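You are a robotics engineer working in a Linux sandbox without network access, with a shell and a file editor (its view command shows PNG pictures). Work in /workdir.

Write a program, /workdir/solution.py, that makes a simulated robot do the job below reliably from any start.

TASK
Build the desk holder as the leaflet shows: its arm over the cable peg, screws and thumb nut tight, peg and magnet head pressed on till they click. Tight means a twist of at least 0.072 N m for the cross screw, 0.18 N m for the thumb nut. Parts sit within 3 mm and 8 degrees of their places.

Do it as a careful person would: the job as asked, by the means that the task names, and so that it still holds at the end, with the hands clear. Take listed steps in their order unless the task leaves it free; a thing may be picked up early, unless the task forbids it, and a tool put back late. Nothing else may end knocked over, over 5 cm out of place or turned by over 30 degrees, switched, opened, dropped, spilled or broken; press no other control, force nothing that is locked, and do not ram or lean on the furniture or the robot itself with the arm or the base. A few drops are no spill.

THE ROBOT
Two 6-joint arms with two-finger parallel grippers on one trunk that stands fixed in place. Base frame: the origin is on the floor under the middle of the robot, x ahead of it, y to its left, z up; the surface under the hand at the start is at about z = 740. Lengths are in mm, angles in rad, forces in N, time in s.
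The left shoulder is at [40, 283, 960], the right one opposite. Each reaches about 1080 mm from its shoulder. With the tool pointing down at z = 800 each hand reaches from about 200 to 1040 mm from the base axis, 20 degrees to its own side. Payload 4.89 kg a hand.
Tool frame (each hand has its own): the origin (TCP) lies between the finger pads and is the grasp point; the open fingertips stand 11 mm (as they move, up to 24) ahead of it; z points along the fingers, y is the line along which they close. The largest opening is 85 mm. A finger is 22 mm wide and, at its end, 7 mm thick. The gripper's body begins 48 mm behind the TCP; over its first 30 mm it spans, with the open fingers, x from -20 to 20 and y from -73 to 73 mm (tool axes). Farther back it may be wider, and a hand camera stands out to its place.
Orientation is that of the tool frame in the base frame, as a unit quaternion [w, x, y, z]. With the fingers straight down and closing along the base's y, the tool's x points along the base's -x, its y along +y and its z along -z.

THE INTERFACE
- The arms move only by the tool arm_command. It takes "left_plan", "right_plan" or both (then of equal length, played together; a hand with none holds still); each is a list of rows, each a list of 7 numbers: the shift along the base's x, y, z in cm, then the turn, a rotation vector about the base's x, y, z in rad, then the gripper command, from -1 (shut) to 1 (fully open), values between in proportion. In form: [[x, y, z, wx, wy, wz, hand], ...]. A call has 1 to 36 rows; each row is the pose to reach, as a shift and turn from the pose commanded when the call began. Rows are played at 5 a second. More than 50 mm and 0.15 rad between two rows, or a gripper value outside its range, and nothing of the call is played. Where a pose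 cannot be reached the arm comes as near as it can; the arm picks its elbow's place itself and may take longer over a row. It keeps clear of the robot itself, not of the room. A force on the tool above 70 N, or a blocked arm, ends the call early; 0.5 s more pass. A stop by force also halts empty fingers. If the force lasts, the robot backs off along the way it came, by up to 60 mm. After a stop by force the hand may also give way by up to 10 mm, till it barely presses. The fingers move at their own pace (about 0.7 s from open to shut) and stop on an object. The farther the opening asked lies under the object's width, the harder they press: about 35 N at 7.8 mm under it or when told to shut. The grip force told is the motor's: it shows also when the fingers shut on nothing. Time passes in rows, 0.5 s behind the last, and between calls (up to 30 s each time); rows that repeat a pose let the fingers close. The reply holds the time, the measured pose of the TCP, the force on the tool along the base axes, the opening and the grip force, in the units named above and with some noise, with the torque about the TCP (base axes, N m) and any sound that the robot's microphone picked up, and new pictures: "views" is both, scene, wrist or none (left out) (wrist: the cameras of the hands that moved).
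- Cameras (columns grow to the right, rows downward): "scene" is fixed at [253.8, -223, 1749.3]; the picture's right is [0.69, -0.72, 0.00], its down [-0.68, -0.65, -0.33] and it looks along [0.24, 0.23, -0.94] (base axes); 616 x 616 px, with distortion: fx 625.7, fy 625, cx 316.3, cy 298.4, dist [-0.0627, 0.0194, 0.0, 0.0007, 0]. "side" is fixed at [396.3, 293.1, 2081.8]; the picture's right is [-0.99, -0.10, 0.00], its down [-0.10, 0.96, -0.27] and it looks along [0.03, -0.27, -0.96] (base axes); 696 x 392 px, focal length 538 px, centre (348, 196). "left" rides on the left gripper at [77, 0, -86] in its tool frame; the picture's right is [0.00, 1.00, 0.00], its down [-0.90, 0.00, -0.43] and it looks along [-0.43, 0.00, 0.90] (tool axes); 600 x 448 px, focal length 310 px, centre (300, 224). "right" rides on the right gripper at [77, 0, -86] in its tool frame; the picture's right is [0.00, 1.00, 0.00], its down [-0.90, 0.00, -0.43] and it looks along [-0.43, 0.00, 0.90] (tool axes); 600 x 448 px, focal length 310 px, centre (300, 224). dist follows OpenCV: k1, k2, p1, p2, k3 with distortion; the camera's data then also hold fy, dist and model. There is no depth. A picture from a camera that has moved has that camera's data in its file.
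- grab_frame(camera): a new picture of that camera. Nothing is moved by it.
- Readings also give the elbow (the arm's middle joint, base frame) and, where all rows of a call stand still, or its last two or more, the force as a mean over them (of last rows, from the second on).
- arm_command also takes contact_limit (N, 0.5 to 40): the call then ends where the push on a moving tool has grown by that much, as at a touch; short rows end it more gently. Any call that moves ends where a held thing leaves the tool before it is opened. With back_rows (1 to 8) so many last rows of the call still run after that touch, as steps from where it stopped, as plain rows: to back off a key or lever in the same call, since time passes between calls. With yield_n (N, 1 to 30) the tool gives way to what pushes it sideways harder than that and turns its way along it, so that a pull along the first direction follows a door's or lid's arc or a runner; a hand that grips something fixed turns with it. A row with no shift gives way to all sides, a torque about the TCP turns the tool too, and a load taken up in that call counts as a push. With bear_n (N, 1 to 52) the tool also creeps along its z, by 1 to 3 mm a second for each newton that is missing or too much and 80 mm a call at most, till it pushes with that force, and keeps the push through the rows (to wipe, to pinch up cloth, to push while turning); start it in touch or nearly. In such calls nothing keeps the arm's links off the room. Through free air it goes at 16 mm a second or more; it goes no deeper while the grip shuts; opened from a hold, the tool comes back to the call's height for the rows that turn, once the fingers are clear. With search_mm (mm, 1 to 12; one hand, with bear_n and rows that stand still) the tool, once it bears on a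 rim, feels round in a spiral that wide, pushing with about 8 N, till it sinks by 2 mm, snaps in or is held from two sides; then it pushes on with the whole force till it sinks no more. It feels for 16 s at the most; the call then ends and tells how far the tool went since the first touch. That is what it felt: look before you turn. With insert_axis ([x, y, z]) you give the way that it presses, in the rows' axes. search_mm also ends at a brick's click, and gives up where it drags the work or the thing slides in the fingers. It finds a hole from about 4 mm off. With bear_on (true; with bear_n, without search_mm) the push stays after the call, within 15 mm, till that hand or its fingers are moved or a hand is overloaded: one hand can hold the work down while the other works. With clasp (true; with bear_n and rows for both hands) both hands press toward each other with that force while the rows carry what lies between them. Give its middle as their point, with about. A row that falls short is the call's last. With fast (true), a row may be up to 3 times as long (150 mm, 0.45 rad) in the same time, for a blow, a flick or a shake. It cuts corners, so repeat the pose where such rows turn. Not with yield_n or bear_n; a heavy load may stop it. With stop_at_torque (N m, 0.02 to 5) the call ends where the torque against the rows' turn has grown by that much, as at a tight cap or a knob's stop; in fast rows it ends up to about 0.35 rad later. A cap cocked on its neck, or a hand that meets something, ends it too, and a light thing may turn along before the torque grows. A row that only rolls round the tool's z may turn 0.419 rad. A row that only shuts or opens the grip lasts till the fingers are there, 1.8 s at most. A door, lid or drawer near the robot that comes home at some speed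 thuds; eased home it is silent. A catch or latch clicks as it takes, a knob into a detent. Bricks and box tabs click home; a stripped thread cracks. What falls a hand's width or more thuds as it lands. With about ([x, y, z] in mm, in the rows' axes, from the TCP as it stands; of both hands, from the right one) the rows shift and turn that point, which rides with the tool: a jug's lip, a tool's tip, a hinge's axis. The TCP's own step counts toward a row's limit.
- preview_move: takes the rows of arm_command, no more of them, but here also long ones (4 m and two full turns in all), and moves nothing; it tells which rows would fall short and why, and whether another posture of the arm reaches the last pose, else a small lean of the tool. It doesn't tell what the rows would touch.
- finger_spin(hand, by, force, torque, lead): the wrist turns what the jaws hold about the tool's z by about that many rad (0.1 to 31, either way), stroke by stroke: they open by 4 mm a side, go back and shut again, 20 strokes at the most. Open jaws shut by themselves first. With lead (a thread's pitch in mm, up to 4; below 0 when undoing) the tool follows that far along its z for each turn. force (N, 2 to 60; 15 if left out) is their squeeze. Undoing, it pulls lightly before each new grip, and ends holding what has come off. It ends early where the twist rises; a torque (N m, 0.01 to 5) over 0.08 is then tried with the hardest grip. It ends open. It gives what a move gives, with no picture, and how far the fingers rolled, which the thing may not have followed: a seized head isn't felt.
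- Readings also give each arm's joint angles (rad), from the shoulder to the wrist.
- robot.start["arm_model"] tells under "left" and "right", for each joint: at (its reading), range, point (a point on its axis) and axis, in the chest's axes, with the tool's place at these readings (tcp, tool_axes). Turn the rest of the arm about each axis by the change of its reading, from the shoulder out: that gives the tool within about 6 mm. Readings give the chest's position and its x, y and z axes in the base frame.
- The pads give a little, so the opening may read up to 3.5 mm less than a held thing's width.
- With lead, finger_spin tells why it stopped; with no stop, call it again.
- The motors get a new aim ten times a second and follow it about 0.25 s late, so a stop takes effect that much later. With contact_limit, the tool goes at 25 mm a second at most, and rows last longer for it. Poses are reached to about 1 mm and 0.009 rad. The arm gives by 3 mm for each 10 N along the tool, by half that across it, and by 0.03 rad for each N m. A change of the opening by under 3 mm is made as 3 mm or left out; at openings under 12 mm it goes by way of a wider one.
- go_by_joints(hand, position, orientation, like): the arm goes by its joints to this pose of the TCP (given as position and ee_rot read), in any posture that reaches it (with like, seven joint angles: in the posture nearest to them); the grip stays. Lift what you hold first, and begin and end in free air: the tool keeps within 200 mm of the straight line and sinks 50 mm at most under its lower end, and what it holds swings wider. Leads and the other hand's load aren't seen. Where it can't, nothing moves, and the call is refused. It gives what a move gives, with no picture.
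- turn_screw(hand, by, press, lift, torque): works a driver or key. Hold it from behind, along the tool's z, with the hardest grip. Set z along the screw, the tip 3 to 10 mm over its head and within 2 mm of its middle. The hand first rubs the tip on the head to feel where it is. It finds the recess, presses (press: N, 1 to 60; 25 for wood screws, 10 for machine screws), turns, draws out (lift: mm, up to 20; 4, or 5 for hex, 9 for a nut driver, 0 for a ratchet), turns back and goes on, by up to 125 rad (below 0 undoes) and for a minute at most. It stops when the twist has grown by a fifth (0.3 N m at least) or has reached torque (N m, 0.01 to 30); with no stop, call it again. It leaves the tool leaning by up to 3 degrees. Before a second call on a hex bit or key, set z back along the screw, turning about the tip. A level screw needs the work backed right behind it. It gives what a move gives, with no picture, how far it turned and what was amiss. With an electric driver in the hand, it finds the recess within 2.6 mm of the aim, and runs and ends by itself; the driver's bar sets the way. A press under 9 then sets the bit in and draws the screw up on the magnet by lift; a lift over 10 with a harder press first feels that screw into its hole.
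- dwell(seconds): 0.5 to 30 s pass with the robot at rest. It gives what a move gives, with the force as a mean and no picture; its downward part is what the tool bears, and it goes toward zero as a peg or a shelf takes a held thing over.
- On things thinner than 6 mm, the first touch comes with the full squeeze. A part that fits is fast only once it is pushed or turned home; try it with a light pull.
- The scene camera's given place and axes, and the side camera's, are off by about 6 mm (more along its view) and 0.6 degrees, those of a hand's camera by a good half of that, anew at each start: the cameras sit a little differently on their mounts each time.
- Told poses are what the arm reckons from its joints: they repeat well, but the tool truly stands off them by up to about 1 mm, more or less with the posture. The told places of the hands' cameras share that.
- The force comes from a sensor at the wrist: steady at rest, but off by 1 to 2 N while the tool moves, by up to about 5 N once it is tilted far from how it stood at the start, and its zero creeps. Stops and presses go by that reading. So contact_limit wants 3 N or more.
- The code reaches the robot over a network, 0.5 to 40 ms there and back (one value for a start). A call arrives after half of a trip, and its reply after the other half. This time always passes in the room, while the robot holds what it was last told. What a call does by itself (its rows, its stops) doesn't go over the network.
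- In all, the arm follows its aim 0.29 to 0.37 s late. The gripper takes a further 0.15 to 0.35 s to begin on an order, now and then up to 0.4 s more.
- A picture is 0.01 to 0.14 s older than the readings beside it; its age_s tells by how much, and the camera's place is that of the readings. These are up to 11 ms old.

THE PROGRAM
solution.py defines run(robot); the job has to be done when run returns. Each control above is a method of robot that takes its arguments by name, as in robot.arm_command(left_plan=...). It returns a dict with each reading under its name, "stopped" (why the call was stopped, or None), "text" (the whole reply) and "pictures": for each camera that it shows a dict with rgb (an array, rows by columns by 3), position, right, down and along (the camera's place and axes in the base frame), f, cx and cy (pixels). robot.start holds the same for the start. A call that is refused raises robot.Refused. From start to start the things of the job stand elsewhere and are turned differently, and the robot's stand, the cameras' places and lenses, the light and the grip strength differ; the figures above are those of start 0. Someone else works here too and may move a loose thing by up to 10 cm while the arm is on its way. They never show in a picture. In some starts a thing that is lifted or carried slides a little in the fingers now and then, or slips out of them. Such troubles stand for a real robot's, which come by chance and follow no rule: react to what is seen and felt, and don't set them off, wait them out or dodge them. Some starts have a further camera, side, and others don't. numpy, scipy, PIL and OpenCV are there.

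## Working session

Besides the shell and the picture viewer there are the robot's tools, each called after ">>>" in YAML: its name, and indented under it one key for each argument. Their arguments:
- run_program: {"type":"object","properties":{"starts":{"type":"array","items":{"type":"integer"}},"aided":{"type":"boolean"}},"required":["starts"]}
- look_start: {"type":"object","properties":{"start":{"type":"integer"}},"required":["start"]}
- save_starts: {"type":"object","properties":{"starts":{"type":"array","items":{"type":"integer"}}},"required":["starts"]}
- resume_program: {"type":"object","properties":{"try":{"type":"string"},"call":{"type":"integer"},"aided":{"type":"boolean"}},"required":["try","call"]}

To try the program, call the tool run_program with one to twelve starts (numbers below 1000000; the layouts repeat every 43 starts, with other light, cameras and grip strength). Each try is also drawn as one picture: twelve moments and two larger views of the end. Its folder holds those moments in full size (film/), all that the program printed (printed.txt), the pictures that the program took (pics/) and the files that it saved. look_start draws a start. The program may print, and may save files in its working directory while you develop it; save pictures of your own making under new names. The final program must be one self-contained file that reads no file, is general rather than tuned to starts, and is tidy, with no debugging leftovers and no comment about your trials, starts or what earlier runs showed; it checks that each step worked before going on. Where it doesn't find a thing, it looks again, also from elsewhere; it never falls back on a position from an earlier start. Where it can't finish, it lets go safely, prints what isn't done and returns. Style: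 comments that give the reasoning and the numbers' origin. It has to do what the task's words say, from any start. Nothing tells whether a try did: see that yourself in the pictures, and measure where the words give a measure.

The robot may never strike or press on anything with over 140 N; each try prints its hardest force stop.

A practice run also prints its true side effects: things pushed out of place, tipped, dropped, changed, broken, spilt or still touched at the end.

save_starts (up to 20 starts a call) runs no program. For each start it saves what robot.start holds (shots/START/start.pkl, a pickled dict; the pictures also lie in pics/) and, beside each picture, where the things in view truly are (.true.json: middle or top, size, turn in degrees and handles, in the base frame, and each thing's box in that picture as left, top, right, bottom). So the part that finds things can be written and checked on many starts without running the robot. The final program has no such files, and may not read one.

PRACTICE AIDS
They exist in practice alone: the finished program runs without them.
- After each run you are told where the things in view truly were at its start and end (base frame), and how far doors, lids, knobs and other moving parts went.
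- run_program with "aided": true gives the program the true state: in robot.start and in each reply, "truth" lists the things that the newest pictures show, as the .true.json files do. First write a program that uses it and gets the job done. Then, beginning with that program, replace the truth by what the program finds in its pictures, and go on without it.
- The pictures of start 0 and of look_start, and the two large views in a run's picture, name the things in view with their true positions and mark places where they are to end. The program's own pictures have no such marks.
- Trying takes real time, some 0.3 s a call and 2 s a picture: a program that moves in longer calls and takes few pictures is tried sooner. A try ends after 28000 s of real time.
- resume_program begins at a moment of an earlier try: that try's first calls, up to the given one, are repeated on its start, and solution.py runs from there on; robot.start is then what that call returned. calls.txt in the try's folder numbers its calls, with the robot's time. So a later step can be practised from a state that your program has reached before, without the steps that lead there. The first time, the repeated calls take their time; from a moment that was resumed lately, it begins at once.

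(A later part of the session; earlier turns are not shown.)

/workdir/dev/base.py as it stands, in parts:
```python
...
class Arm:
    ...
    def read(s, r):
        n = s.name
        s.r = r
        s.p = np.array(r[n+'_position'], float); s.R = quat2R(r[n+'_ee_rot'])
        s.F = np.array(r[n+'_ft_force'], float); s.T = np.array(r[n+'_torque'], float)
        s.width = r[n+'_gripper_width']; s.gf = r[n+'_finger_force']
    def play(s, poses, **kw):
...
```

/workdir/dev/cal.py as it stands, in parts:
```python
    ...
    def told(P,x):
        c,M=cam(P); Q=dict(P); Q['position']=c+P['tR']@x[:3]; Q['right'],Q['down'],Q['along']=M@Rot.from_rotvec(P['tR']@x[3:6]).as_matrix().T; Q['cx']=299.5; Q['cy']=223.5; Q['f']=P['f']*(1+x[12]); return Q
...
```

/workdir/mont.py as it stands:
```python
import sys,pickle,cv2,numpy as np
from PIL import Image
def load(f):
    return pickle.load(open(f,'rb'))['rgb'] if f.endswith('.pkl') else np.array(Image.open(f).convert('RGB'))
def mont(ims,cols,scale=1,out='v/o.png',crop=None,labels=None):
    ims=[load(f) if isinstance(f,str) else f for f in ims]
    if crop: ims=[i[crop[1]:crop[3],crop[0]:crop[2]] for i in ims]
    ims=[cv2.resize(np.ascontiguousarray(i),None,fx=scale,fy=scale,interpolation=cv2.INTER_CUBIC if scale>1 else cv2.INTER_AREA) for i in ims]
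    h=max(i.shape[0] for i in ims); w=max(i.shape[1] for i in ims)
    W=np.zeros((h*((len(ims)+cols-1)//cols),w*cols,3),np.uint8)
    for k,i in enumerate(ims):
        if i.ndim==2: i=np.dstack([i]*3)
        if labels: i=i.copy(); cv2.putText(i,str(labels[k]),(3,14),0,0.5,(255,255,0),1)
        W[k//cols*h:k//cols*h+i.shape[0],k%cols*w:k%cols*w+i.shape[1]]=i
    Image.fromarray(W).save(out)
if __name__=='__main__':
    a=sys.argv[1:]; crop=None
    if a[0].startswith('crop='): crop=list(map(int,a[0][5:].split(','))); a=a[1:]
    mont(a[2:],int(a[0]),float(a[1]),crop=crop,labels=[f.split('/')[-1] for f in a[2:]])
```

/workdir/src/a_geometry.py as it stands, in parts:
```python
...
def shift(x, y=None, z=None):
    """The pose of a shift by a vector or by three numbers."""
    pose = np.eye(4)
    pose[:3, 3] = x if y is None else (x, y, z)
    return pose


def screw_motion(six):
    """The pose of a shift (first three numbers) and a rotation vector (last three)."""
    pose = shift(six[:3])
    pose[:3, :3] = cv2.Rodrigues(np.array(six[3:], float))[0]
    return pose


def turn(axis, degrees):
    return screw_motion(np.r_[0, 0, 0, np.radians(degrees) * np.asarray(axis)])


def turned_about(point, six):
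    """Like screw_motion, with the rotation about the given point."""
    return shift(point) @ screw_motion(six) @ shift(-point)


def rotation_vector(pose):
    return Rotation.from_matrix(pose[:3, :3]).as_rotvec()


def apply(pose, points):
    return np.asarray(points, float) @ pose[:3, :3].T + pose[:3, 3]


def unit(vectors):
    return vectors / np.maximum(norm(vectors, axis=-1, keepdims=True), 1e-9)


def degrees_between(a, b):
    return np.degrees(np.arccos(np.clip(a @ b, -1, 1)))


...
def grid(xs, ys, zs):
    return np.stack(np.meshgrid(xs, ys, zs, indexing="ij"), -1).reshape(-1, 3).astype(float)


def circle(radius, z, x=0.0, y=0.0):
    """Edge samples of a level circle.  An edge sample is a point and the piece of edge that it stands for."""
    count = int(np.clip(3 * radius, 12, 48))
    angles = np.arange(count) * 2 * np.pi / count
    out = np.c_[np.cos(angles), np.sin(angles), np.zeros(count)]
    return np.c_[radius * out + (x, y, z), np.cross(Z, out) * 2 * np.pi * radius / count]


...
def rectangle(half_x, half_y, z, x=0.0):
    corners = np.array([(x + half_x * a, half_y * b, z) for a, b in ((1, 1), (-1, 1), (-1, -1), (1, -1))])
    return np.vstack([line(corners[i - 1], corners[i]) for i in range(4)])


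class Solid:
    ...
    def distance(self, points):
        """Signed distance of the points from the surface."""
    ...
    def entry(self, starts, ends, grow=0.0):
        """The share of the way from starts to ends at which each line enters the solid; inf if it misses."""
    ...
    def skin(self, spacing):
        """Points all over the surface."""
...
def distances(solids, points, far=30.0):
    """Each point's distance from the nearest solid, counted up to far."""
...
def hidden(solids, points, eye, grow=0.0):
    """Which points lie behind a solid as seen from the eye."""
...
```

View /workdir/v/o.png

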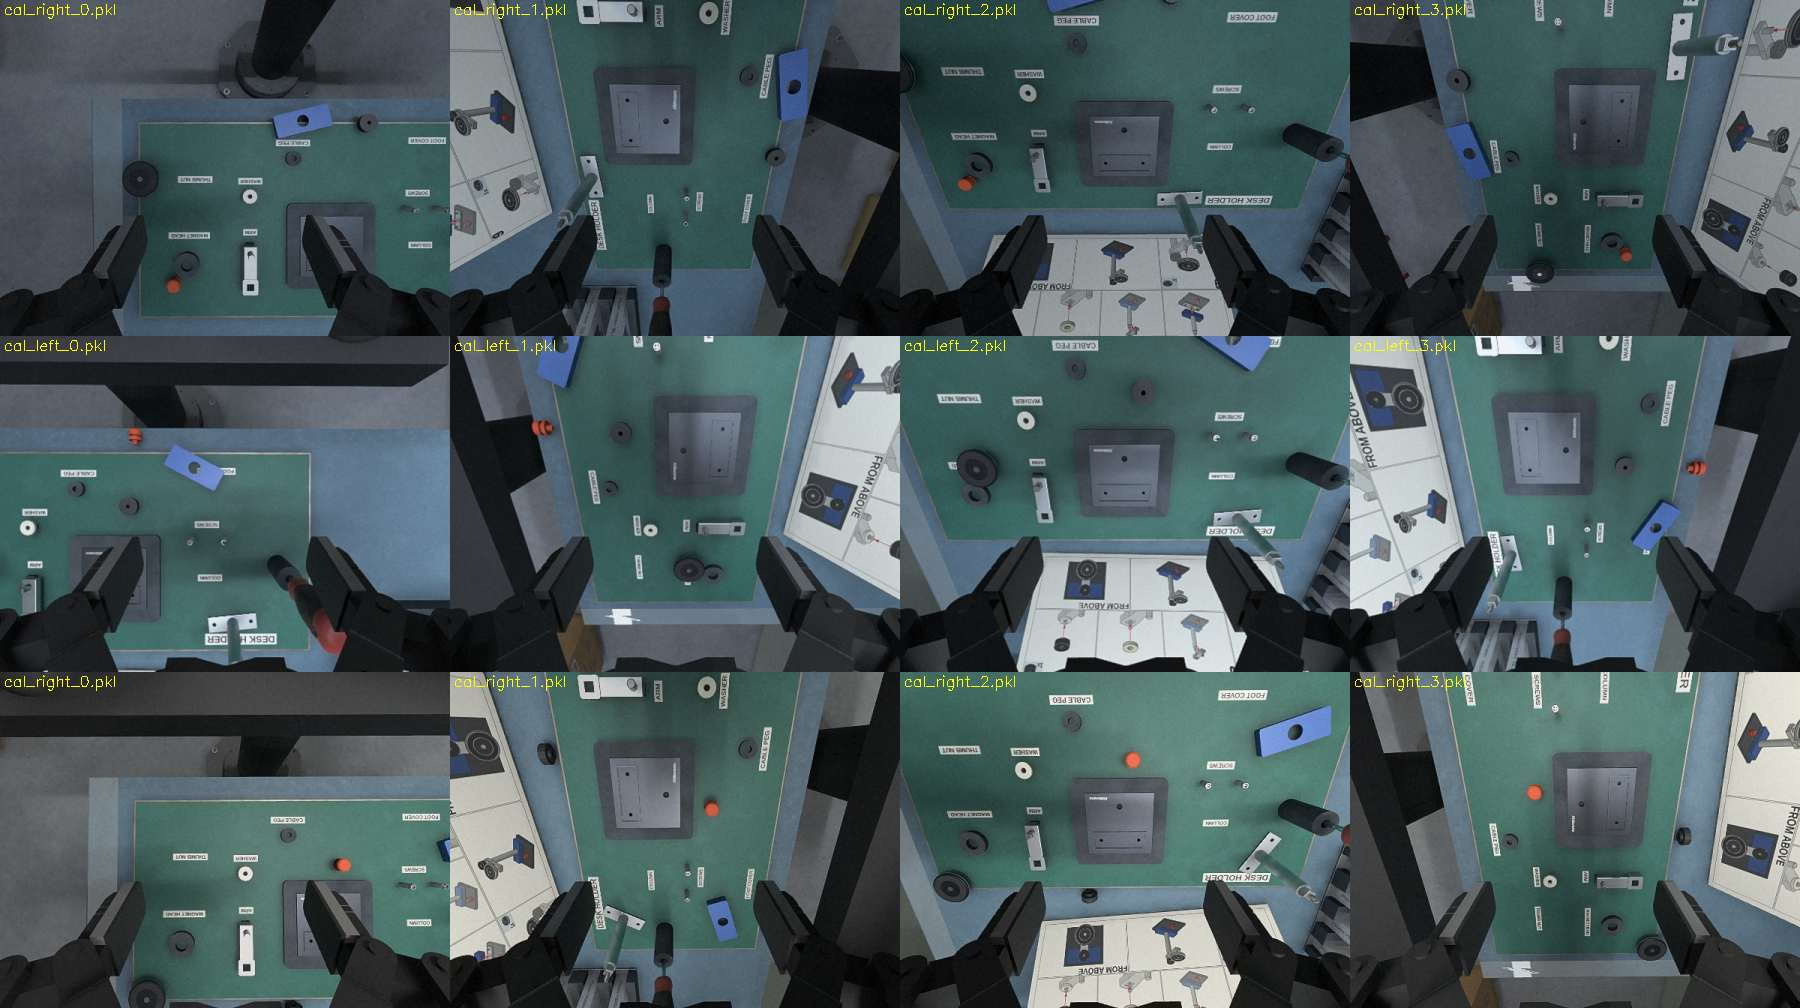

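```bash
cd /workdir && cat > src/b_things.py <<'EOF'
# ---------------------------------------------------------------- the parts, the bench and the gripper

class Shape:
    """A kind of part.  Its frame has the origin at its foot, on the axis along which it is put in, and z up."""

    def __init__(self, solids, marks=(), colour="light", symmetry=0, rests=(), grips=()):
        self.solids = solids
        self.marks = np.vstack([np.zeros((0, 6)), *marks])    # edges on its faces, such as holes
        self.colour = colour
        self.symmetry = symmetry        # it looks the same after so many degrees about z; 0: after any turn
        self.rests = rests              # the ways it can lie, apart from a turn about the vertical
        self.grips = grips
        low, high = np.percentile(np.vstack([s.skin(50) for s in solids]), (0, 100), axis=0)
        self.middle, self.size = (low + high) / 2, high - low
        self.skin = np.vstack([s.skin(np.clip(self.size.max() / 8, 3, 7)) for s in solids])

    def at(self, pose):
        return [solid.at(pose) for solid in self.solids]

    def edges(self, pose, eye):
        """The edge samples that the part itself doesn't hide."""
        eye = apply(inv(pose), eye)
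        samples = np.vstack([self.marks] + [solid.edges(eye) for solid in self.solids])
        samples = samples[~hidden(self.solids, samples[:, :3], eye, -0.15)]
        return apply(pose, samples[:, :3]), samples[:, 3:] @ pose[:3, :3].T


@dataclass
class Grip:
    """A place where a part can be gripped."""
    point: tuple        # between the pads, in the part's frame
    width: float
    past: float         # how far the fingertips reach past the point
    cost: float = 0.0   # 0 for the best place
    flat: bool = False  # the jaws must close along the part's y; otherwise along any diameter


def tilts(*degrees):
    return [turn(Y, angle) for angle in degrees]


# Small round parts also come to rest leaning on the pallet's edge, at any angle.
ANY_TILT = tilts(*range(0, 181, 18))
ON_SIDES = [turn(X, 90), turn(X, -90)]

PEG = Shape([rod(4, 0, 7), rod(10, 7, 11), rod(6.3, 11, 15), rod(10, 15, 22.5), rod(8.5, 22.5, 24)],
            colour="orange", rests=ANY_TILT,
            grips=[Grip((0, 0, 15), 20, 7), Grip((0, 0, 18.5), 20, 4, 6)])
COLUMN = Shape([box((-12, 12), (-38, 38), (0, 5)), rod(9, 5, 105), box((-5.5, 5.5), (-5.5, 5.5), (105, 114)),
                rod(3, 114, 126)],
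               [circle(2.8, z, 0, y) for y in (-29, 29) for z in (0, 5)], symmetry=180,
               rests=tilts(0, 92, 98, 85) + [turn(X, 106)],
               grips=[Grip((0, 0, 92), 18, 16), Grip((0, 0, 70), 18, 8, 4), Grip((0, 0, 45), 18, 8, 8)])
SCREW = Shape([rod(2.5, 0, 10), rod(4.6, 10, 14)], rests=tilts(0, 80, 90, 180),
              grips=[Grip((0, 0, 12), 9.2, 4), Grip((0, 0, 12), 9.2, 2.5, 6)])
DRIVER = Shape([rod(3, 6, 102), rod(10.5, 102, 127), rod(14.5, 140, 200)], colour="orange", rests=tilts(0, 86, 92),
               grips=[Grip((0, 0, 172), 29, 20), Grip((0, 0, 160), 29, 10, 5)])
COVER = Shape([box((-17.5, 17.5), (-43.5, 43.5), (0, 14))], [circle(9.5, 14)], "blue", 180,
              rests=tilts(0, 18, 90, 162, 180) + [turn(X, 90)],
              grips=[Grip((0, y, 8), 35, 4, abs(y) / 5, True) for y in (0, -21, 21, -27, 27, -33, 33)])
ARM = Shape([box((-12, 12), (-12, 12), (0, 10)), box((-63, -12), (-10, 10), (0, 10)), rod(5, 10, 26, -53)],
            [rectangle(6, 6, 0), rectangle(6, 6, 10)], symmetry=360, rests=tilts(0, 194) + ON_SIDES,
            grips=[Grip((0, 0, 5), 24, 4, 0, True), Grip((-30, 0, 5), 20, 4, 12, True)])
WASHER = Shape([rod(11, 0, 4)], [circle(3.3, 0), circle(3.3, 4)], rests=tilts(0, 18, 36, 54, 72, 90),
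               grips=[Grip((0, 0, 2), 22, 2.5), Grip((0, 0, 2), 22, 0.8, 5)])
NUT = Shape([rod(8, 0, 4), rod(13.7, 4, 14)], [circle(3, 0), circle(3, 14)], "dark", rests=ANY_TILT,
            grips=[Grip((0, 0, 9), 27, 6), Grip((0, 0, 9), 27, 3, 6)])
HEAD = Shape([rod(9, 0, 9), rod(28, 9, 17.5)], [circle(5, 0), circle(4.3, 17.5)], "dark", rests=ANY_TILT,
             grips=[Grip((0, 0, 13), 55.5, 7), Grip((0, 0, 13), 55.5, 3.5, 6)])

# The base, in its own frame, and the places of the parts on it.
BASE = Shape([box((-48, 48), (-50, 50), (8, 9))],
             [circle(4.35, 9, -28), circle(2.5, 9, 25, -29), circle(2.5, 9, 25, 29)], "dark", 360)
BASE_IN_NEST = shift(40, 0, 0)

TABLE_Z = -12.0
PALLET = box((-160, 160), (-310, 310), (TABLE_Z, 0))
FLOORS = [PALLET, box((-200, 600), (-390, 1500), (-60, TABLE_Z))]
FIXTURES = [box((-28, 108), (-70, 70), (0, 9)),                                     # the base's nest
            rod(12.5, 0, 7, -100, -60), rod(20.5, 0, 9, 70, -230),                  # two empty rings
            rod(7, 0, 8, -40, -130), box((40, 110), (-138, -122), (0, 8)),          # rests of washer and arm
            rod(4.5, 0, 22, -20, 120), rod(4.5, 0, 22, -20, 170),                   # the screws' tubes
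            rod(16, 0, 70, 19.5, 255)]                                              # the driver's holder
ROOM = [box((60, 340), (365, 570), (TABLE_Z, 125)),                                 # rack of boxes
        box((265, 600), (-340, 1500), (730, 1100))]                                 # shelf

# The white labels on the mat: x and y of the middle and the width along y.
LABELS = np.array([(-125.18, -59.48, 55.5), (-66.61, -217.5, 55.5), (-63.59, -128.35, 39), (19.28, -128.51, 22.7),
                   (24.13, -227.35, 67), (-129.07, 157.9, 60.5), (-44.18, 143.18, 38.8), (40.71, 147.94, 38.8)])
LABEL_HEIGHT, LABEL_Z = 10.5, 0.3
PRINT = [box((x - 5.3, x + 5.3), (y - w / 2, y + w / 2), (-1, 0)) for x, y, w in LABELS]
PRINT.append(box((129, 147), (141, 255), (-1, 0)))


def finger_reach(opening):
    """How far the fingertips stand ahead of the TCP: they swing on links of 57 mm."""
    return np.sqrt(57.15 ** 2 - (opening / 2 - 5.2) ** 2) - 32.3


def gripper(opening):
    """The gripper in the tool frame: its solids, each with the gap that it should keep from other things."""
    half, tip = opening / 2, finger_reach(opening)
    pieces = [(box((-20, 20), (-60 - 0.3 * half, 60 + 0.3 * half), (-103, -48)), 3), (rod(39, -320, -103), 6),
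              (box((30, 101), (-17, 17), (-128, -82)), 6), (box((-57, -30), (-20, 20), (-120, -82)), 6)]
    for side in (-1, 1):
        pieces.append((box((-11, 11), (side * half, side * (half + 7.5)), (tip - 38, tip)), 0.7))
        pieces.append((box((-19, 19), (side * (half - 2), side * (half + 32)), (-48, tip - 37)), 2))
    return pieces


EOF
cat > src/c_vision.py <<'EOF'
# ---------------------------------------------------------------- pictures

# Typical log(R/G) and log(B/G) of the materials.
HUES = {"mat": (-0.40, -0.04), "table": (-0.20, 0.14), "grey": (-0.05, 0.04), "blue": (-0.31, 0.45),
        "orange": (0.60, -0.22)}


class View:
    """A picture of a hand camera, with the means to compare it with the shapes."""

    def __init__(self, picture, camera, opening):
        self.camera, self.opening = camera, opening
        self.rgb = picture["rgb"].astype(np.float32)
        self.told = shift(picture["position"])
        axes = np.array([picture["right"], picture["down"], picture["along"]]).T
        self.told[:3, :3] = Rotation.from_matrix(axes).as_matrix()
        self.focal = picture["f"]
        self.centre = np.array([picture["cx"], picture["cy"]]) - 0.5    # told from a pixel's corner
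        soft = np.log(cv2.GaussianBlur(self.rgb, (0, 0), 1.2) + 4)
        self.light, self.hue = soft[..., 1], soft[..., ::2] - soft[..., 1:2]
        # The root evens out the grain between dark and bright places.
        root = cv2.GaussianBlur(np.sqrt(self.rgb + 8), (0, 0), 0.7)
        self.slope_x, self.slope_y = (cv2.Scharr(root, -1, a, 1 - a) for a in (1, 0))
        self.grain = max(2.5 * np.median(norm(np.dstack([self.slope_x, self.slope_y]), axis=2)), 3.0)
        self._edge_maps = None
        self.place()

    def place(self):
        """Works out where the picture was taken, by the camera's present calibration."""
        self.pose = inv(self.camera.pallet) @ self.told @ self.camera.error
        self.eye = self.pose[:3, 3]
        self.tool = inv(self.camera.pallet) @ self.told @ inv(self.camera.told_mount)
        self.hand = [solid.at(self.tool) for solid, _ in gripper(self.opening)[4:]]

    def project(self, points):
        seen = (np.asarray(points, float) - self.eye) @ self.pose[:3, :3]
        return self.centre + self.focal * seen[..., :2] / np.maximum(seen[..., 2:], 1)

    def shows(self, points, solids=(), grow=0.0):
        pixels = self.project(points)
        inside = (pixels > 3).all(1) & (pixels < np.array(self.light.shape[::-1]) - 4).all(1)
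        return inside & ~hidden(self.hand, points, self.eye, 0.8) & ~hidden(solids, points, self.eye, grow)

    @staticmethod
    def sample(image, pixels):
        """The image's values at a two-dimensional array of pixels."""
        return cv2.remap(image, pixels.astype(np.float32), None, cv2.INTER_LINEAR)

    def from_above(self, image, xs, ys, z):
        return self.sample(image, self.project(grid(xs, ys, [z]).reshape(len(xs), len(ys), 3)))

    def colour_map(self, colour):
        """For each pixel the chance that it has this colour; the mat serves as the grey card."""
        hue = self.hue - self.camera.cast
        odds = {name: np.exp(-np.minimum(norm(hue - np.float32(typical), axis=2) / 0.03, 60))
                for name, typical in HUES.items()}
        total = sum(odds.values())
        if colour in odds:
            return odds[colour] / total
        on_mat = odds["mat"] / total > 0.5
        light = self.light - np.median(self.light[on_mat] if on_mat.any() else self.light)
        if colour == "light":
            return odds["grey"] / total * np.clip(1 + 3 * light, 0, 1)
        return np.maximum(odds["grey"] / total * np.clip(0.7 - 3 * light, 0, 1), np.clip(-3 - 5 * light, 0, 1))

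    def edge_strength(self, slope_x, slope_y, normal_x, normal_y):
        """Contrast across an edge with this normal, in units of the grain; nothing if it runs another way."""
        across = ((slope_x * normal_x + slope_y * normal_y) ** 2).sum(-1)
        along = ((slope_x * normal_y - slope_y * normal_x) ** 2).sum(-1)
        return np.sqrt(np.maximum(across - 3 * along, 0)) / self.grain

    @property
    def edge_maps(self):
        """For each of eight directions, how near each pixel is to an edge of that direction (0 to 1)."""
        if self._edge_maps is None:
            maps = []
            for angle in np.arange(8) * np.pi / 8:
                x, y = float(np.cos(angle)), float(np.sin(angle))
                strength = self.edge_strength(self.slope_x, self.slope_y, x, y)
                beside = [np.roll(strength, (round(side * y), round(side * x)), (0, 1)) for side in (-1, 1)]
                ridge = ((strength >= np.maximum(*beside)) * saturate(strength)).astype(np.float32)
                maps.append(np.max([ridge, 0.8 * cv2.dilate(ridge, np.ones((3, 3))),
                                    0.4 * cv2.dilate(ridge, np.ones((5, 5)))], axis=0))
            self._edge_maps = np.array(maps)
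        return self._edge_maps

    def outline(self, shape, pose, solids=()):
        """The shape's visible edge samples: points, pixels, normals and lengths in the picture."""
        points, pieces = shape.edges(pose, self.eye)
        shown = self.shows(points, solids, -0.5)
        points, pieces = points[shown], pieces[shown]
        pixels = self.project(points)
        runs = self.project(points + pieces / 2) - self.project(points - pieces / 2)
        return points, pixels, unit(runs)[:, ::-1] * (1, -1), norm(runs, axis=1)

    def nearest_edges(self, pixels, normals, reach):
        """For each sample the offset, along its normal, of the best edge within reach, and its quality."""
        offsets = np.arange(-np.ceil(reach) - 1, np.ceil(reach) + 1.1, 0.5)
        spots = pixels[:, None] + offsets[:, None] * normals[:, None]
        strength = self.edge_strength(self.sample(self.slope_x, spots), self.sample(self.slope_y, spots),
                                      normals[:, None, :1], normals[:, None, 1:])
        before, here, after = strength[:, :-4], strength[:, 2:-2], strength[:, 4:]
        is_peak = (here >= strength[:, 1:-3]) & (here >= strength[:, 3:-1])
        merit = is_peak * saturate(here) * here ** 0.25 * np.exp(-(offsets[2:-2] / reach) ** 2)
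        best = np.arange(len(pixels)), merit.argmax(1)
        fine = 0.5 * (after - before)[best] / np.maximum((2 * here - before - after)[best], 1e-6)
        return offsets[2:-2][best[1]] + np.clip(fine, -0.5, 0.5), is_peak[best] * saturate(here[best])


def saturate(strength):
    return strength ** 2 / (1 + strength ** 2)


class Camera:
    """A hand camera's calibration: its error on the mount, and the pallet's pose as this arm reckons it.

    The told place is off by several mm, far more than the parts' play.  The labels on the mat, seen with the
    hand turned different ways, tell that error from the pallet's pose.
    """

    def __init__(self):
        self.pallet = self.first_guess = shift(0, 0, 740 - TABLE_Z)
        self.error = self.told_mount = np.eye(4)
        self.cast = np.zeros(2, np.float32)
        self.unknowns = np.zeros(12)
        self.mounts, self.casts, self.sightings = [], [], []

    def take(self, picture, tool_in_base, opening):
        view = View(picture, self, opening)
        self.mounts.append(inv(tool_in_base) @ view.told)
        self.told_mount = np.mean(self.mounts, axis=0)
        view.place()
        return view

    def find_pallet(self, view):
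        """Matches the green of the mat, with its holes, in a view from high up.  Tells whether it is there."""
        xs, ys = (view.eye[k] + np.arange(-700, 700, 2.5) for k in (0, 1))
        green = -view.hue.sum(2)
        seen = view.shows(grid(xs, ys, [0]), view.hand, 3).reshape(len(xs), len(ys))
        plan = view.from_above(green, xs, ys, 0)
        plan = (np.clip((plan - np.percentile(plan[seen], (30, 93)).mean()) * 8, -1, 1) * seen).astype(np.float32)
        span = np.arange(-400, 401, 2.5)
        points = grid(span, span, [0])
        pattern = np.select([distances(PRINT, points) <= 0, FIXTURES[0].distance(points) <= 0,
                             PALLET.distance(points) <= 0, PALLET.distance(points) < 30], [-6, -2, 1, -1])
        pattern = pattern.reshape(len(span), -1).astype(np.float32)
        matches = []
        for yaw in range(-30, 31):
            spin = cv2.getRotationMatrix2D((len(span) // 2, len(span) // 2), yaw, 1)
            match = cv2.matchTemplate(plan, cv2.warpAffine(pattern, spin, pattern.shape), cv2.TM_CCORR)
            _, value, _, (column, row) = cv2.minMaxLoc(match)
            matches.append((value / np.abs(pattern).sum(), xs[row] + 400, ys[column] + 400, yaw))
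        value, x, y, yaw = max(matches)
        self.match = value
        if value > 0.35:
            self.pallet = self.first_guess = self.pallet @ shift(x, y, 0) @ turn(Z, yaw)
        return value > 0.35

    def learn(self, view):
        """Adds the labels in this view to the calibration; returns their number."""
        view.place()
        found = [(label, point) for label in LABELS if (point := self.find_label(view, label)) is not None]
        for label, point in found:
            ray = apply(inv(view.pose), point)
            self.sightings.append((inv(view.told), (label[0], label[1], LABEL_Z, 1), ray[:2] / ray[2]))
        spots = grid(range(-140, 141, 20), range(-290, 291, 20), [0])
        spots = spots[view.shows(spots, FIXTURES + PRINT, 4)]
        if len(spots) > 100:
            self.casts.append(np.median(view.sample(view.hue, view.project(spots)[None])[0], axis=0) - HUES["mat"])
            self.cast = np.median(self.casts, axis=0).astype(np.float32)
        if found:
            self.adjust(view.focal)
        view.place()
        return len(found)

    @staticmethod
    def find_label(view, label):
        """Where the label's middle seems to lie on the mat, or None if it isn't seen whole."""
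        x, y, width = label
        if not view.shows(grid((x - 9, x + 9), (y - width / 2 - 3, y + width / 2 + 3), [0])).all():
            return None
        step = 0.25
        xs, ys = x + np.arange(-20, 20, step), y + np.arange(-width / 2 - 15, width / 2 + 15, step)
        red = view.from_above(view.rgb[..., 0], xs, ys, LABEL_Z)
        mat, paper = np.percentile(red, (45, 97))
        mask = cv2.morphologyEx(np.uint8(red > (mat + paper) / 2), cv2.MORPH_CLOSE, np.ones((11, 11)))
        for contour in cv2.findContours(mask, cv2.RETR_EXTERNAL, cv2.CHAIN_APPROX_NONE)[0]:
            hull = cv2.convexHull(contour)
            short, long = sorted(np.array(cv2.minAreaRect(hull)[1]) * step)
            moments = cv2.moments(hull)
            if abs(short - LABEL_HEIGHT) < 1.5 and abs(long - width) < 2 and moments["m00"] * step ** 2 > 0.9 * short * long:
                return (xs[0] + step * moments["m01"] / moments["m00"], ys[0] + step * moments["m10"] / moments["m00"],
                        LABEL_Z)
        return None

    def adjust(self, focal):
        to_camera, points, rays = (np.array(column) for column in zip(*self.sightings))
        # What is known beforehand: the mount to some mm, the bench's height to a mm, and that it is level.
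        spread = np.array([4, 4, 4, 0.007, 0.007, 0.007, 20, 20, 1, 0.002, 0.002, 0.05])

        def misfit(unknowns):
            in_base = points @ (self.first_guess @ screw_motion(unknowns[6:])).T
            seen = np.einsum("nij,nj->ni", to_camera, in_base) @ inv(screw_motion(unknowns[:6])).T
            pixels = focal * (seen[:, :2] / seen[:, 2:3] - rays).ravel() / 0.25
            return np.r_[pixels / (1 + (pixels / 2) ** 2) ** 0.25, unknowns / spread]

        self.unknowns = least_squares(misfit, self.unknowns, x_scale=spread).x
        self.misfit = misfit(self.unknowns)
        self.error = screw_motion(self.unknowns[:6])
        self.pallet = self.first_guess @ screw_motion(self.unknowns[6:])


# ---------------------------------------------------------------- finding things in pictures

@dataclass
class Fit:
    pose: np.ndarray
    share: float        # of the visible outline that lies on edges in the pictures
    merit: float        # for comparing fits in the same pictures


FREE = (10, 10, 10, 0.3, 0.3, 0.3)


def fit(shape, guess, views, solids=(), spread=FREE, reach=3.0, axes=np.eye(3)):
    """Moves the shape from the guess till its outline lies on the edges in the views.

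    spread says how far the guess may be off along and about the given axes, reach how far in pixels.
    """
    middle = apply(guess, shape.middle)
    near = [solid for solid in solids
            if any(solid.entry(view.eye, middle[None], norm(shape.size) / 2)[0] < 1 for view in views)]
    basis = np.kron(np.eye(2), axes) * spread
    change = np.zeros(6)
    for width in np.r_[np.geomspace(reach, 1.5, 6), 1.5, 1.5]:
        pose = turned_about(middle, basis @ change) @ guess
        normal_matrix, pull = np.eye(6), -change
        matched = total = 0.0
        for view in views:
            points, pixels, normals, lengths = view.outline(shape, pose, near)
            if not len(points):
                continue
            offsets, quality = view.nearest_edges(pixels, normals, width)
            slopes = np.stack([((view.project(points + 0.1 * axis) - pixels) * normals).sum(1) / 0.1
                               for axis in np.eye(3)], 1)
            jacobian = np.c_[slopes, np.cross(points - apply(pose, shape.middle), slopes)] @ basis
            weights = quality * np.minimum(lengths, 6) / (1 + (2.5 * offsets / width) ** 2)
            normal_matrix = normal_matrix + jacobian.T @ (jacobian * weights[:, None])
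            pull = pull + jacobian.T @ (weights * offsets)
            matched += (lengths * quality * np.exp(-(offsets / 1.2) ** 2)).sum()
            total += lengths.sum()
        change = change + np.linalg.solve(normal_matrix, pull)
    return Fit(pose, matched / (total + 10), matched - 0.25 * total)


def ground_height(solids, points):
    """The height of whatever a part could lie on at these places."""
    above = np.c_[points[:, :2], np.full(len(points), 30.0)]
    fall = np.min([solid.entry(above, above - 50 * Z) for solid in solids], axis=0)
    return np.maximum(30 - 50 * np.maximum(fall, 0), TABLE_Z)


def colour_spots(shape, views, solids, count):
    """The likeliest places for the part: patches of its colour that nothing known accounts for."""
    step = 3
    xs, ys = np.arange(-200, 330, step), np.arange(-390, 480, step)
    points = grid(xs, ys, [0])
    points[:, 2] = ground_height(FLOORS + FIXTURES[:1], points) + (4 if shape.colour == "light" else 10)
    known = [solid for solid in solids if solid not in FLOORS]
    votes, seen = np.zeros(len(points)), np.zeros(len(points))
    for view in views:
        shown = view.shows(points, known, 1.5)
        behind = view.eye + (points - view.eye) * 1.15
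        alike = known + PRINT if shape.colour in ("light", "dark") else known[len(FIXTURES):]
        values = view.sample(view.colour_map(shape.colour), view.project(points).reshape(len(xs), -1, 2)).ravel()
        votes += shown * ~hidden(alike, behind, view.eye, 1.5) * values
        seen += shown
    plan = (votes / (seen + 0.5)).reshape(len(xs), -1)
    blur = max(np.sort(shape.size)[:2].min() / 3, np.sort(shape.size)[1] / 5, 3) / step
    plan = cv2.GaussianBlur(plan, (0, 0), blur) - 0.8 * cv2.GaussianBlur(plan, (0, 0), 3 * blur)
    spots = []
    while len(spots) < count and plan.max() > 0.04:
        spots.append(points[plan.argmax()])
        plan[(norm(points - spots[-1], axis=1) < np.median(shape.size) / 2 + 8).reshape(plan.shape)] = 0
    return spots


def search(shape, spot, views, solids):
    """Tries all the ways the part can lie about this spot; returns the best fit that can be real, or None."""
    views = [view for view in views if view.shows(spot[None])[0]]
    views = sorted(views, key=lambda view: norm(view.eye - spot))[:3]
    if not views:
        return None
    radius = norm(shape.size) / 2
    span = np.arange(-1, 1.01, 1 / 12 if radius > 35 else 1 / 7) * (24 if radius > 35 else 12)
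    around = spot + grid(np.linspace(-radius, radius, 9), np.linspace(-radius, radius, 9), [0])
    levels = [z for z in (TABLE_Z, 0, 9) if (np.abs(ground_height(FLOORS + FIXTURES, around) - z) < 3).any()]
    offsets = grid(span, span, levels)
    guesses = []
    for rest in shape.rests:
        period = shape.symmetry if abs(rest[2, 2]) > 0.999 else 360
        for yaw in np.arange(0, max(period, 1), min(20, 250 / radius) if radius > 35 else 20):
            pose = turn(Z, yaw) @ rest
            pose = shift(*(spot - apply(pose, shape.anchor))[:2], -apply(pose, shape.skin)[:, 2].min()) @ pose
            merits = sum(template_merits(view, shape, pose, offsets) for view in views)
            guesses.append((merits.max(), shift(offsets[merits.argmax()]) @ pose, rest))
    guesses.sort(key=lambda guess: -guess[0])
    best_of_rest = list({id(guess[2]): guess for guess in reversed(guesses)}.values())
    best_of_rest.sort(key=lambda guess: -guess[0])
    tried = {id(guess): guess[1] for guess in guesses[:3] + best_of_rest[:6]}
    fits = [fit(shape, pose, views, solids, reach=4) for pose in tried.values()]
    for found in fits:
        found.gap = distances(solids, apply(found.pose, shape.skin)).min()
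        found.colour = colour_share(shape, found.pose, views)
    fits = [found for found in fits if abs(found.gap) < 3 and found.colour > 0.2]
    return max(fits, key=lambda found: found.merit, default=None)


def template_merits(view, shape, pose, offsets):
    """How well the shape's outline meets the view's edges, for each of these shifts of the pose."""
    _, pixels, normals, lengths = view.outline(shape, pose)
    middle = apply(pose, shape.middle)
    moved = pixels[:, None] + (view.project(middle + offsets) - view.project(middle))
    maps = view.edge_maps
    columns, rows = (np.clip(np.rint(moved[..., k]).astype(int), 0, maps.shape[2 - k] - 1) for k in (0, 1))
    directions = np.rint(np.arctan2(normals[:, 1], normals[:, 0]) * 8 / np.pi).astype(int) % 8
    return lengths @ (maps[directions[:, None], rows, columns] - 0.3)


def colour_share(shape, pose, views):
    points = apply(pose, shape.middle + 0.8 * (shape.skin - shape.middle))
    return np.mean([view.sample(view.colour_map(shape.colour), view.project(points)[None]).mean() for view in views])


EOF
sed -i 's/        self.skin = np.vstack(\[s.skin(np.clip/        self.anchor = self.middle\n&/' src/b_things.py
cat > dev/lib.py <<'EOF'
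import sys,glob,pickle,time; sys.path[:0]=['/workdir','/workdir/dev']
exec(''.join(open(f).read() for f in sorted(glob.glob('/workdir/src/*.py'))))
from mont import mont
np.set_printoptions(suppress=True,precision=2,linewidth=200)
def ld(f): return pickle.load(open(f,'rb'))
def tool_of(P):
    T=shift(P['tp']); T[:3,:3]=P['tR']; return T
def take(C,f):
    P=ld(f); v=C.take(P,tool_of(P),P['width']); v.P=P; return v
def over(view,items,c=None,half=60,scale=4,g=.7):
    """crop about c with outlines of (shape,pose) items"""
    c=view.project(apply(items[0][1],items[0][0].middle) if c is None else c)
    M=np.array([[scale,0,(half-c[0])*scale],[0,scale,(half-c[1])*scale]])
    im=cv2.warpAffine((255*(view.rgb/255)**g).astype(np.uint8),M,(int(2*half*scale),)*2,flags=cv2.INTER_CUBIC)
    for sh,T in items:
        for p in view.outline(sh,T)[1]: cv2.circle(im,tuple(np.rint((M@[*p,1])*8).astype(int).tolist()),7,(255,255,0),-1,cv2.LINE_AA,3)
    return im
def show(T,sh=None):
    p=T[:3,3] if sh is None else apply(T,sh.middle)
    return '(%.1f %.1f %.1f t%.0f y%.0f)'%(*p,degrees_between(T[:3,2],Z),np.degrees(np.arctan2(T[1,0],T[0,0])))
EOF
cat > /tmp/a.py <<'EOF'
exec(open('dev/lib.py').read())
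ims=[]
for s in (4,7,10,18,22,25,35):
    d=f'runs/013_start{s}/'; O=ld(d+'O.pk')
    for h in('right','left'):
        C=Camera(); t=time.time()
        if h=='right':
            v=take(C,d+'over.pkl'); C.find_pallet(v); G=C.pallet; print(s,'match %.2f'%C.match,show(shift(-O)@G),end=' '); n=[C.learn(v)]
        else: C.pallet=C.first_guess=G; n=[]
        for k in range(4): v=take(C,d+f'cal_{h}_{k}.pkl'); n.append(C.learn(v)); v0=v if k==0 else v0
        G=C.pallet; v0.place()
        print(h,n,C.pallet[:3,3]-O,rotation_vector(C.pallet)*1e3,C.unknowns[:3],C.unknowns[3:6]*1e3,'rms %.2f'%(C.misfit[:-12].std()*.25),'%.1fs'%(time.time()-t))
        for sg in (-1,1):
            c=apply(v0.tool,[11,sg*42.5,11]); im=over(v0,[],c,12,5); cv2.circle(im,(60,60),1,(255,255,0),-1); ims.append(im)
mont(ims,12)
EOF
python3 /tmp/a.py
```

```text
4 match 0.73 (6.0 -0.8 0.0 t0 y0) right [8, 6, 4, 8, 5] [ 0.27  0.22 -0.41] [-1.5  -0.27 -0.61] [ 0.7  -5.56 -5.35] [0.54 2.77 0.69] rms 0.12 1.0s
left [6, 5, 7, 3] [ 0.25  0.52 -1.71] [-0.62 -0.56  2.75] [ 2.46 -1.31  5.16] [2.43 0.76 0.81] rms 0.11 0.2s
7 match 0.70 (4.0 -1.2 0.0 t0 y0) right [1, 6, 1, 7, 4] [ 0.01 -0.02 -1.7 ] [ 0.39 -0.55 -1.34] [ 0.07 -3.88 -4.25] [ 0.48  1.75 -6.21] rms 0.17 1.0s
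left [6, 5, 7, 4] [ 0.42  0.41 -0.28] [ 0.7  -0.2  -0.04] [-3.18  0.29  1.88] [-0.01 -4.03  0.91] rms 0.10 0.2s
10 match 0.81 (3.8 -1.0 0.0 t0 y-1) right [4, 6, 4, 8, 5] [ 0.9   0.03 -0.57] [-0.34  0.77 -1.07] [ 0.64 -3.31  3.85] [ 1.72  2.88 -5.81] rms 0.15 0.9s
left [5, 5, 8, 4] [ 0.94  0.2  -1.1 ] [-0.61  0.23  2.36] [-0.42 -1.18 -1.53] [ 4.98 -2.   -1.82] rms 0.16 0.2s
18 match 0.71 (1.3 4.2 0.0 t0 y0) right [8, 6, 3, 7, 5] [-0.21  0.49 -0.54] [0.45 0.09 0.72] [-1.04 -0.   -3.09] [ 3.83 -3.69 -6.02] rms 0.16 1.0s
left [6, 5, 6, 3] [ 0.12  1.22 -0.54] [1.5  0.17 3.21] [-1.46  0.46  4.31] [ 1.82 -0.54 -1.95] rms 0.12 0.2s
22 match 0.76 (0.6 0.7 0.0 t0 y0) right [2, 6, 2, 8, 2] [ 0.1   0.38 -0.85] [-0.94 -0.67 -1.7 ] [-0.26 -1.06 -3.3 ] [-3.98 -0.91  4.33] rms 0.14 1.0s
left [6, 5, 6, 4] [ 0.37  0.16 -1.27] [-0.85 -1.22  1.41] [-0.52 -1.9   4.24] [-0.58  2.69 -3.4 ] rms 0.10 0.2s
25 match 0.78 (2.9 -3.7 0.0 t0 y0) right [8, 7, 5, 8, 5] [ 1.03  0.2  -1.73] [ 0.29 -0.81 -1.02] [ 0.09 -2.46 -1.51] [-0.26  5.86  5.87] rms 0.10 1.0s
left [6, 5, 8, 3] [ 1.34 -0.13 -0.41] [-1.31 -1.41  0.42] [ 0.7  -1.41 -1.33] [-2.33 -1.72 -8.15] rms 0.10 0.2s
35 match 0.78 (3.2 1.4 0.0 t0 y0) right [5, 5, 3, 6, 4] [-0.3   0.95 -1.71] [-0.71 -0.32 -3.29] [ 0.32 -3.1  -3.55] [ 0.21 -2.53  1.85] rms 0.10 1.0s
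left [5, 4, 5, 3] [ 0.18  0.41 -0.48] [-0.51 -0.7   0.58] [-1.8   2.36  2.64] [-1.33  4.41 -2.61] rms 0.12 0.2s
```

View /workdir/v/o.png

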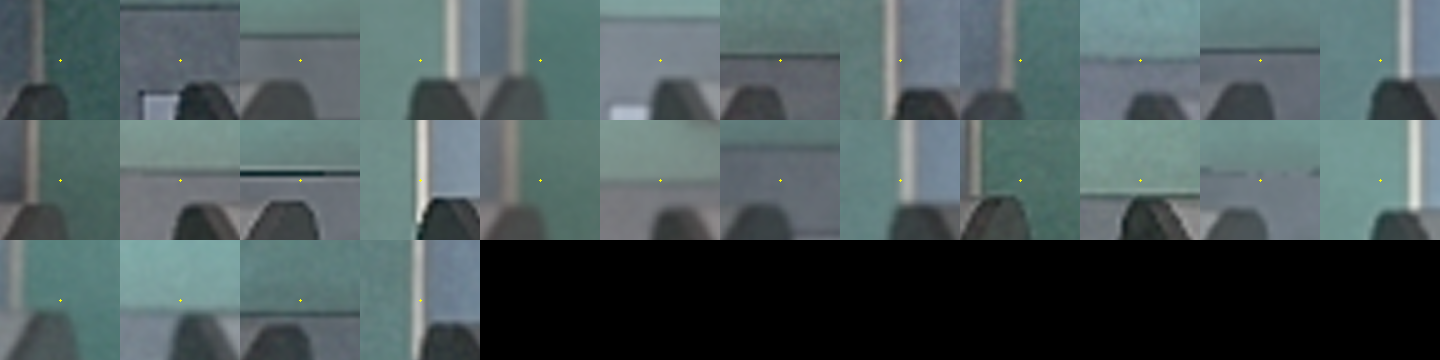

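```bash
cd /workdir && cat > /tmp/a.py <<'EOF'
exec(open('dev/lib.py').read())
cams=[]
for s in (4,7,10,18,22,25,35,11):
    d=f'runs/013_start{s}/' if s!=11 else 'runs/004_start11/'; O=ld(d+'O.pk') if s!=11 else np.array([485,70,752.])
    for h in('right','left'):
        C=Camera(); C.pallet=C.first_guess=shift(O)
        for f in sorted(glob.glob(d+f'cal_{h}_*.pkl')): C.learn(take(C,f))
        a,p,r=(np.array(c) for c in zip(*C.sightings)); i=np.array([np.argmin(norm(LABELS[:,:2]-q[:2],axis=1)) for q in p])
        cams.append((C,a,p,r,i))
for free in (0,1,2):
  def f(x):
    out=[]
    for k,(C,a,p,r,i) in enumerate(cams):
        u=x[20+12*k:32+12*k]; q=p+np.c_[x[:16].reshape(8,2)[i],np.full(len(i),x[16]),np.zeros(len(i))]
        s=np.einsum('nij,nj->ni',a,q@(C.first_guess@screw_motion(u[6:])).T)@inv(screw_motion(u[:6])).T
        n=s[:,:2]/s[:,2:3]; n=n*(1+x[17]*1e-3+x[18]*1e-3*(n**2).sum(1,keepdims=True))
        px=309.6*(n-r).ravel()/.2
        out+= [px/(1+(px/2)**2)**.25, u/[3,3,4,.005,.005,.005,.5,.5,.5,.001,.001,.002]]
    return np.concatenate(out+[x[16:20]*[[1,100,100,1],[1,.1,100,1],[1,.1,.1,1]][free]])
  x0=np.r_[np.zeros(20),np.concatenate([c[0].unknowns for c in cams])]
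  S=least_squares(f,x0,x_scale='jac'); print(S.cost,S.x[16:19]); print((LABELS[:,:2]+S.x[:16].reshape(8,2)).ravel())
  U=S.x[20:].reshape(-1,12)*np.tile([1,1,1,1e3,1e3,1e3],2)
  for h in (0,1): print(U[h::2].mean(0),U[h::2].std(0))
EOF
python3 /tmp/a.py
```

```text
180.9026152266747 [-0.6 -0.   0. ]
[-124.81  -59.12  -66.23 -217.09  -63.27 -128.05   19.64 -128.25   24.55 -226.86 -128.64  158.15  -43.81  143.44   41.04  148.2 ]
[ 0.29 -2.08 -2.02  1.26  1.2  -1.05 -0.08 -0.02 -0.13 -0.43 -0.07 -0.68] [0.8  1.76 2.89 2.52 2.77 4.24 0.42 0.3  0.39 0.46 0.28 0.92]
[-1.29 -0.38  1.36  1.1  -0.28 -1.44  0.08  0.02  0.12 -0.01 -0.12  0.68] [2.21 1.28 2.82 2.41 2.63 2.68 0.44 0.38 0.37 0.41 0.17 1.13]
180.48350967062208 [-0.62 -0.51  0.  ]
[-124.81  -59.12  -66.23 -217.1   -63.27 -128.05   19.64 -128.25   24.56 -226.88 -128.65  158.16  -43.82  143.45   41.04  148.21]
[ 0.3  -2.05 -1.85  1.36  1.17 -1.02 -0.08 -0.02 -0.13 -0.44 -0.06 -0.72] [0.8  1.75 2.89 2.5  2.78 4.25 0.42 0.3  0.39 0.46 0.27 0.93]
[-1.3  -0.36  1.54  1.18 -0.24 -1.48  0.08  0.02  0.11 -0.   -0.1   0.72] [2.21 1.29 2.83 2.39 2.63 2.68 0.44 0.38 0.37 0.42 0.17 1.14]
180.4802535455343 [-0.62 -0.51  0.04]
[-124.82  -59.12  -66.23 -217.1   -63.27 -128.05   19.64 -128.25   24.56 -226.88 -128.65  158.16  -43.82  143.45   41.04  148.21]
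[ 0.3  -2.05 -1.85  1.36  1.17 -1.02 -0.08 -0.02 -0.13 -0.44 -0.06 -0.72] [0.8  1.75 2.89 2.5  2.78 4.25 0.42 0.3  0.39 0.46 0.27 0.93]
[-1.3  -0.36  1.53  1.19 -0.25 -1.48  0.08  0.02  0.11 -0.   -0.1   0.72] [2.21 1.29 2.83 2.39 2.63 2.68 0.44 0.38 0.37 0.42 0.17 1.14]
```

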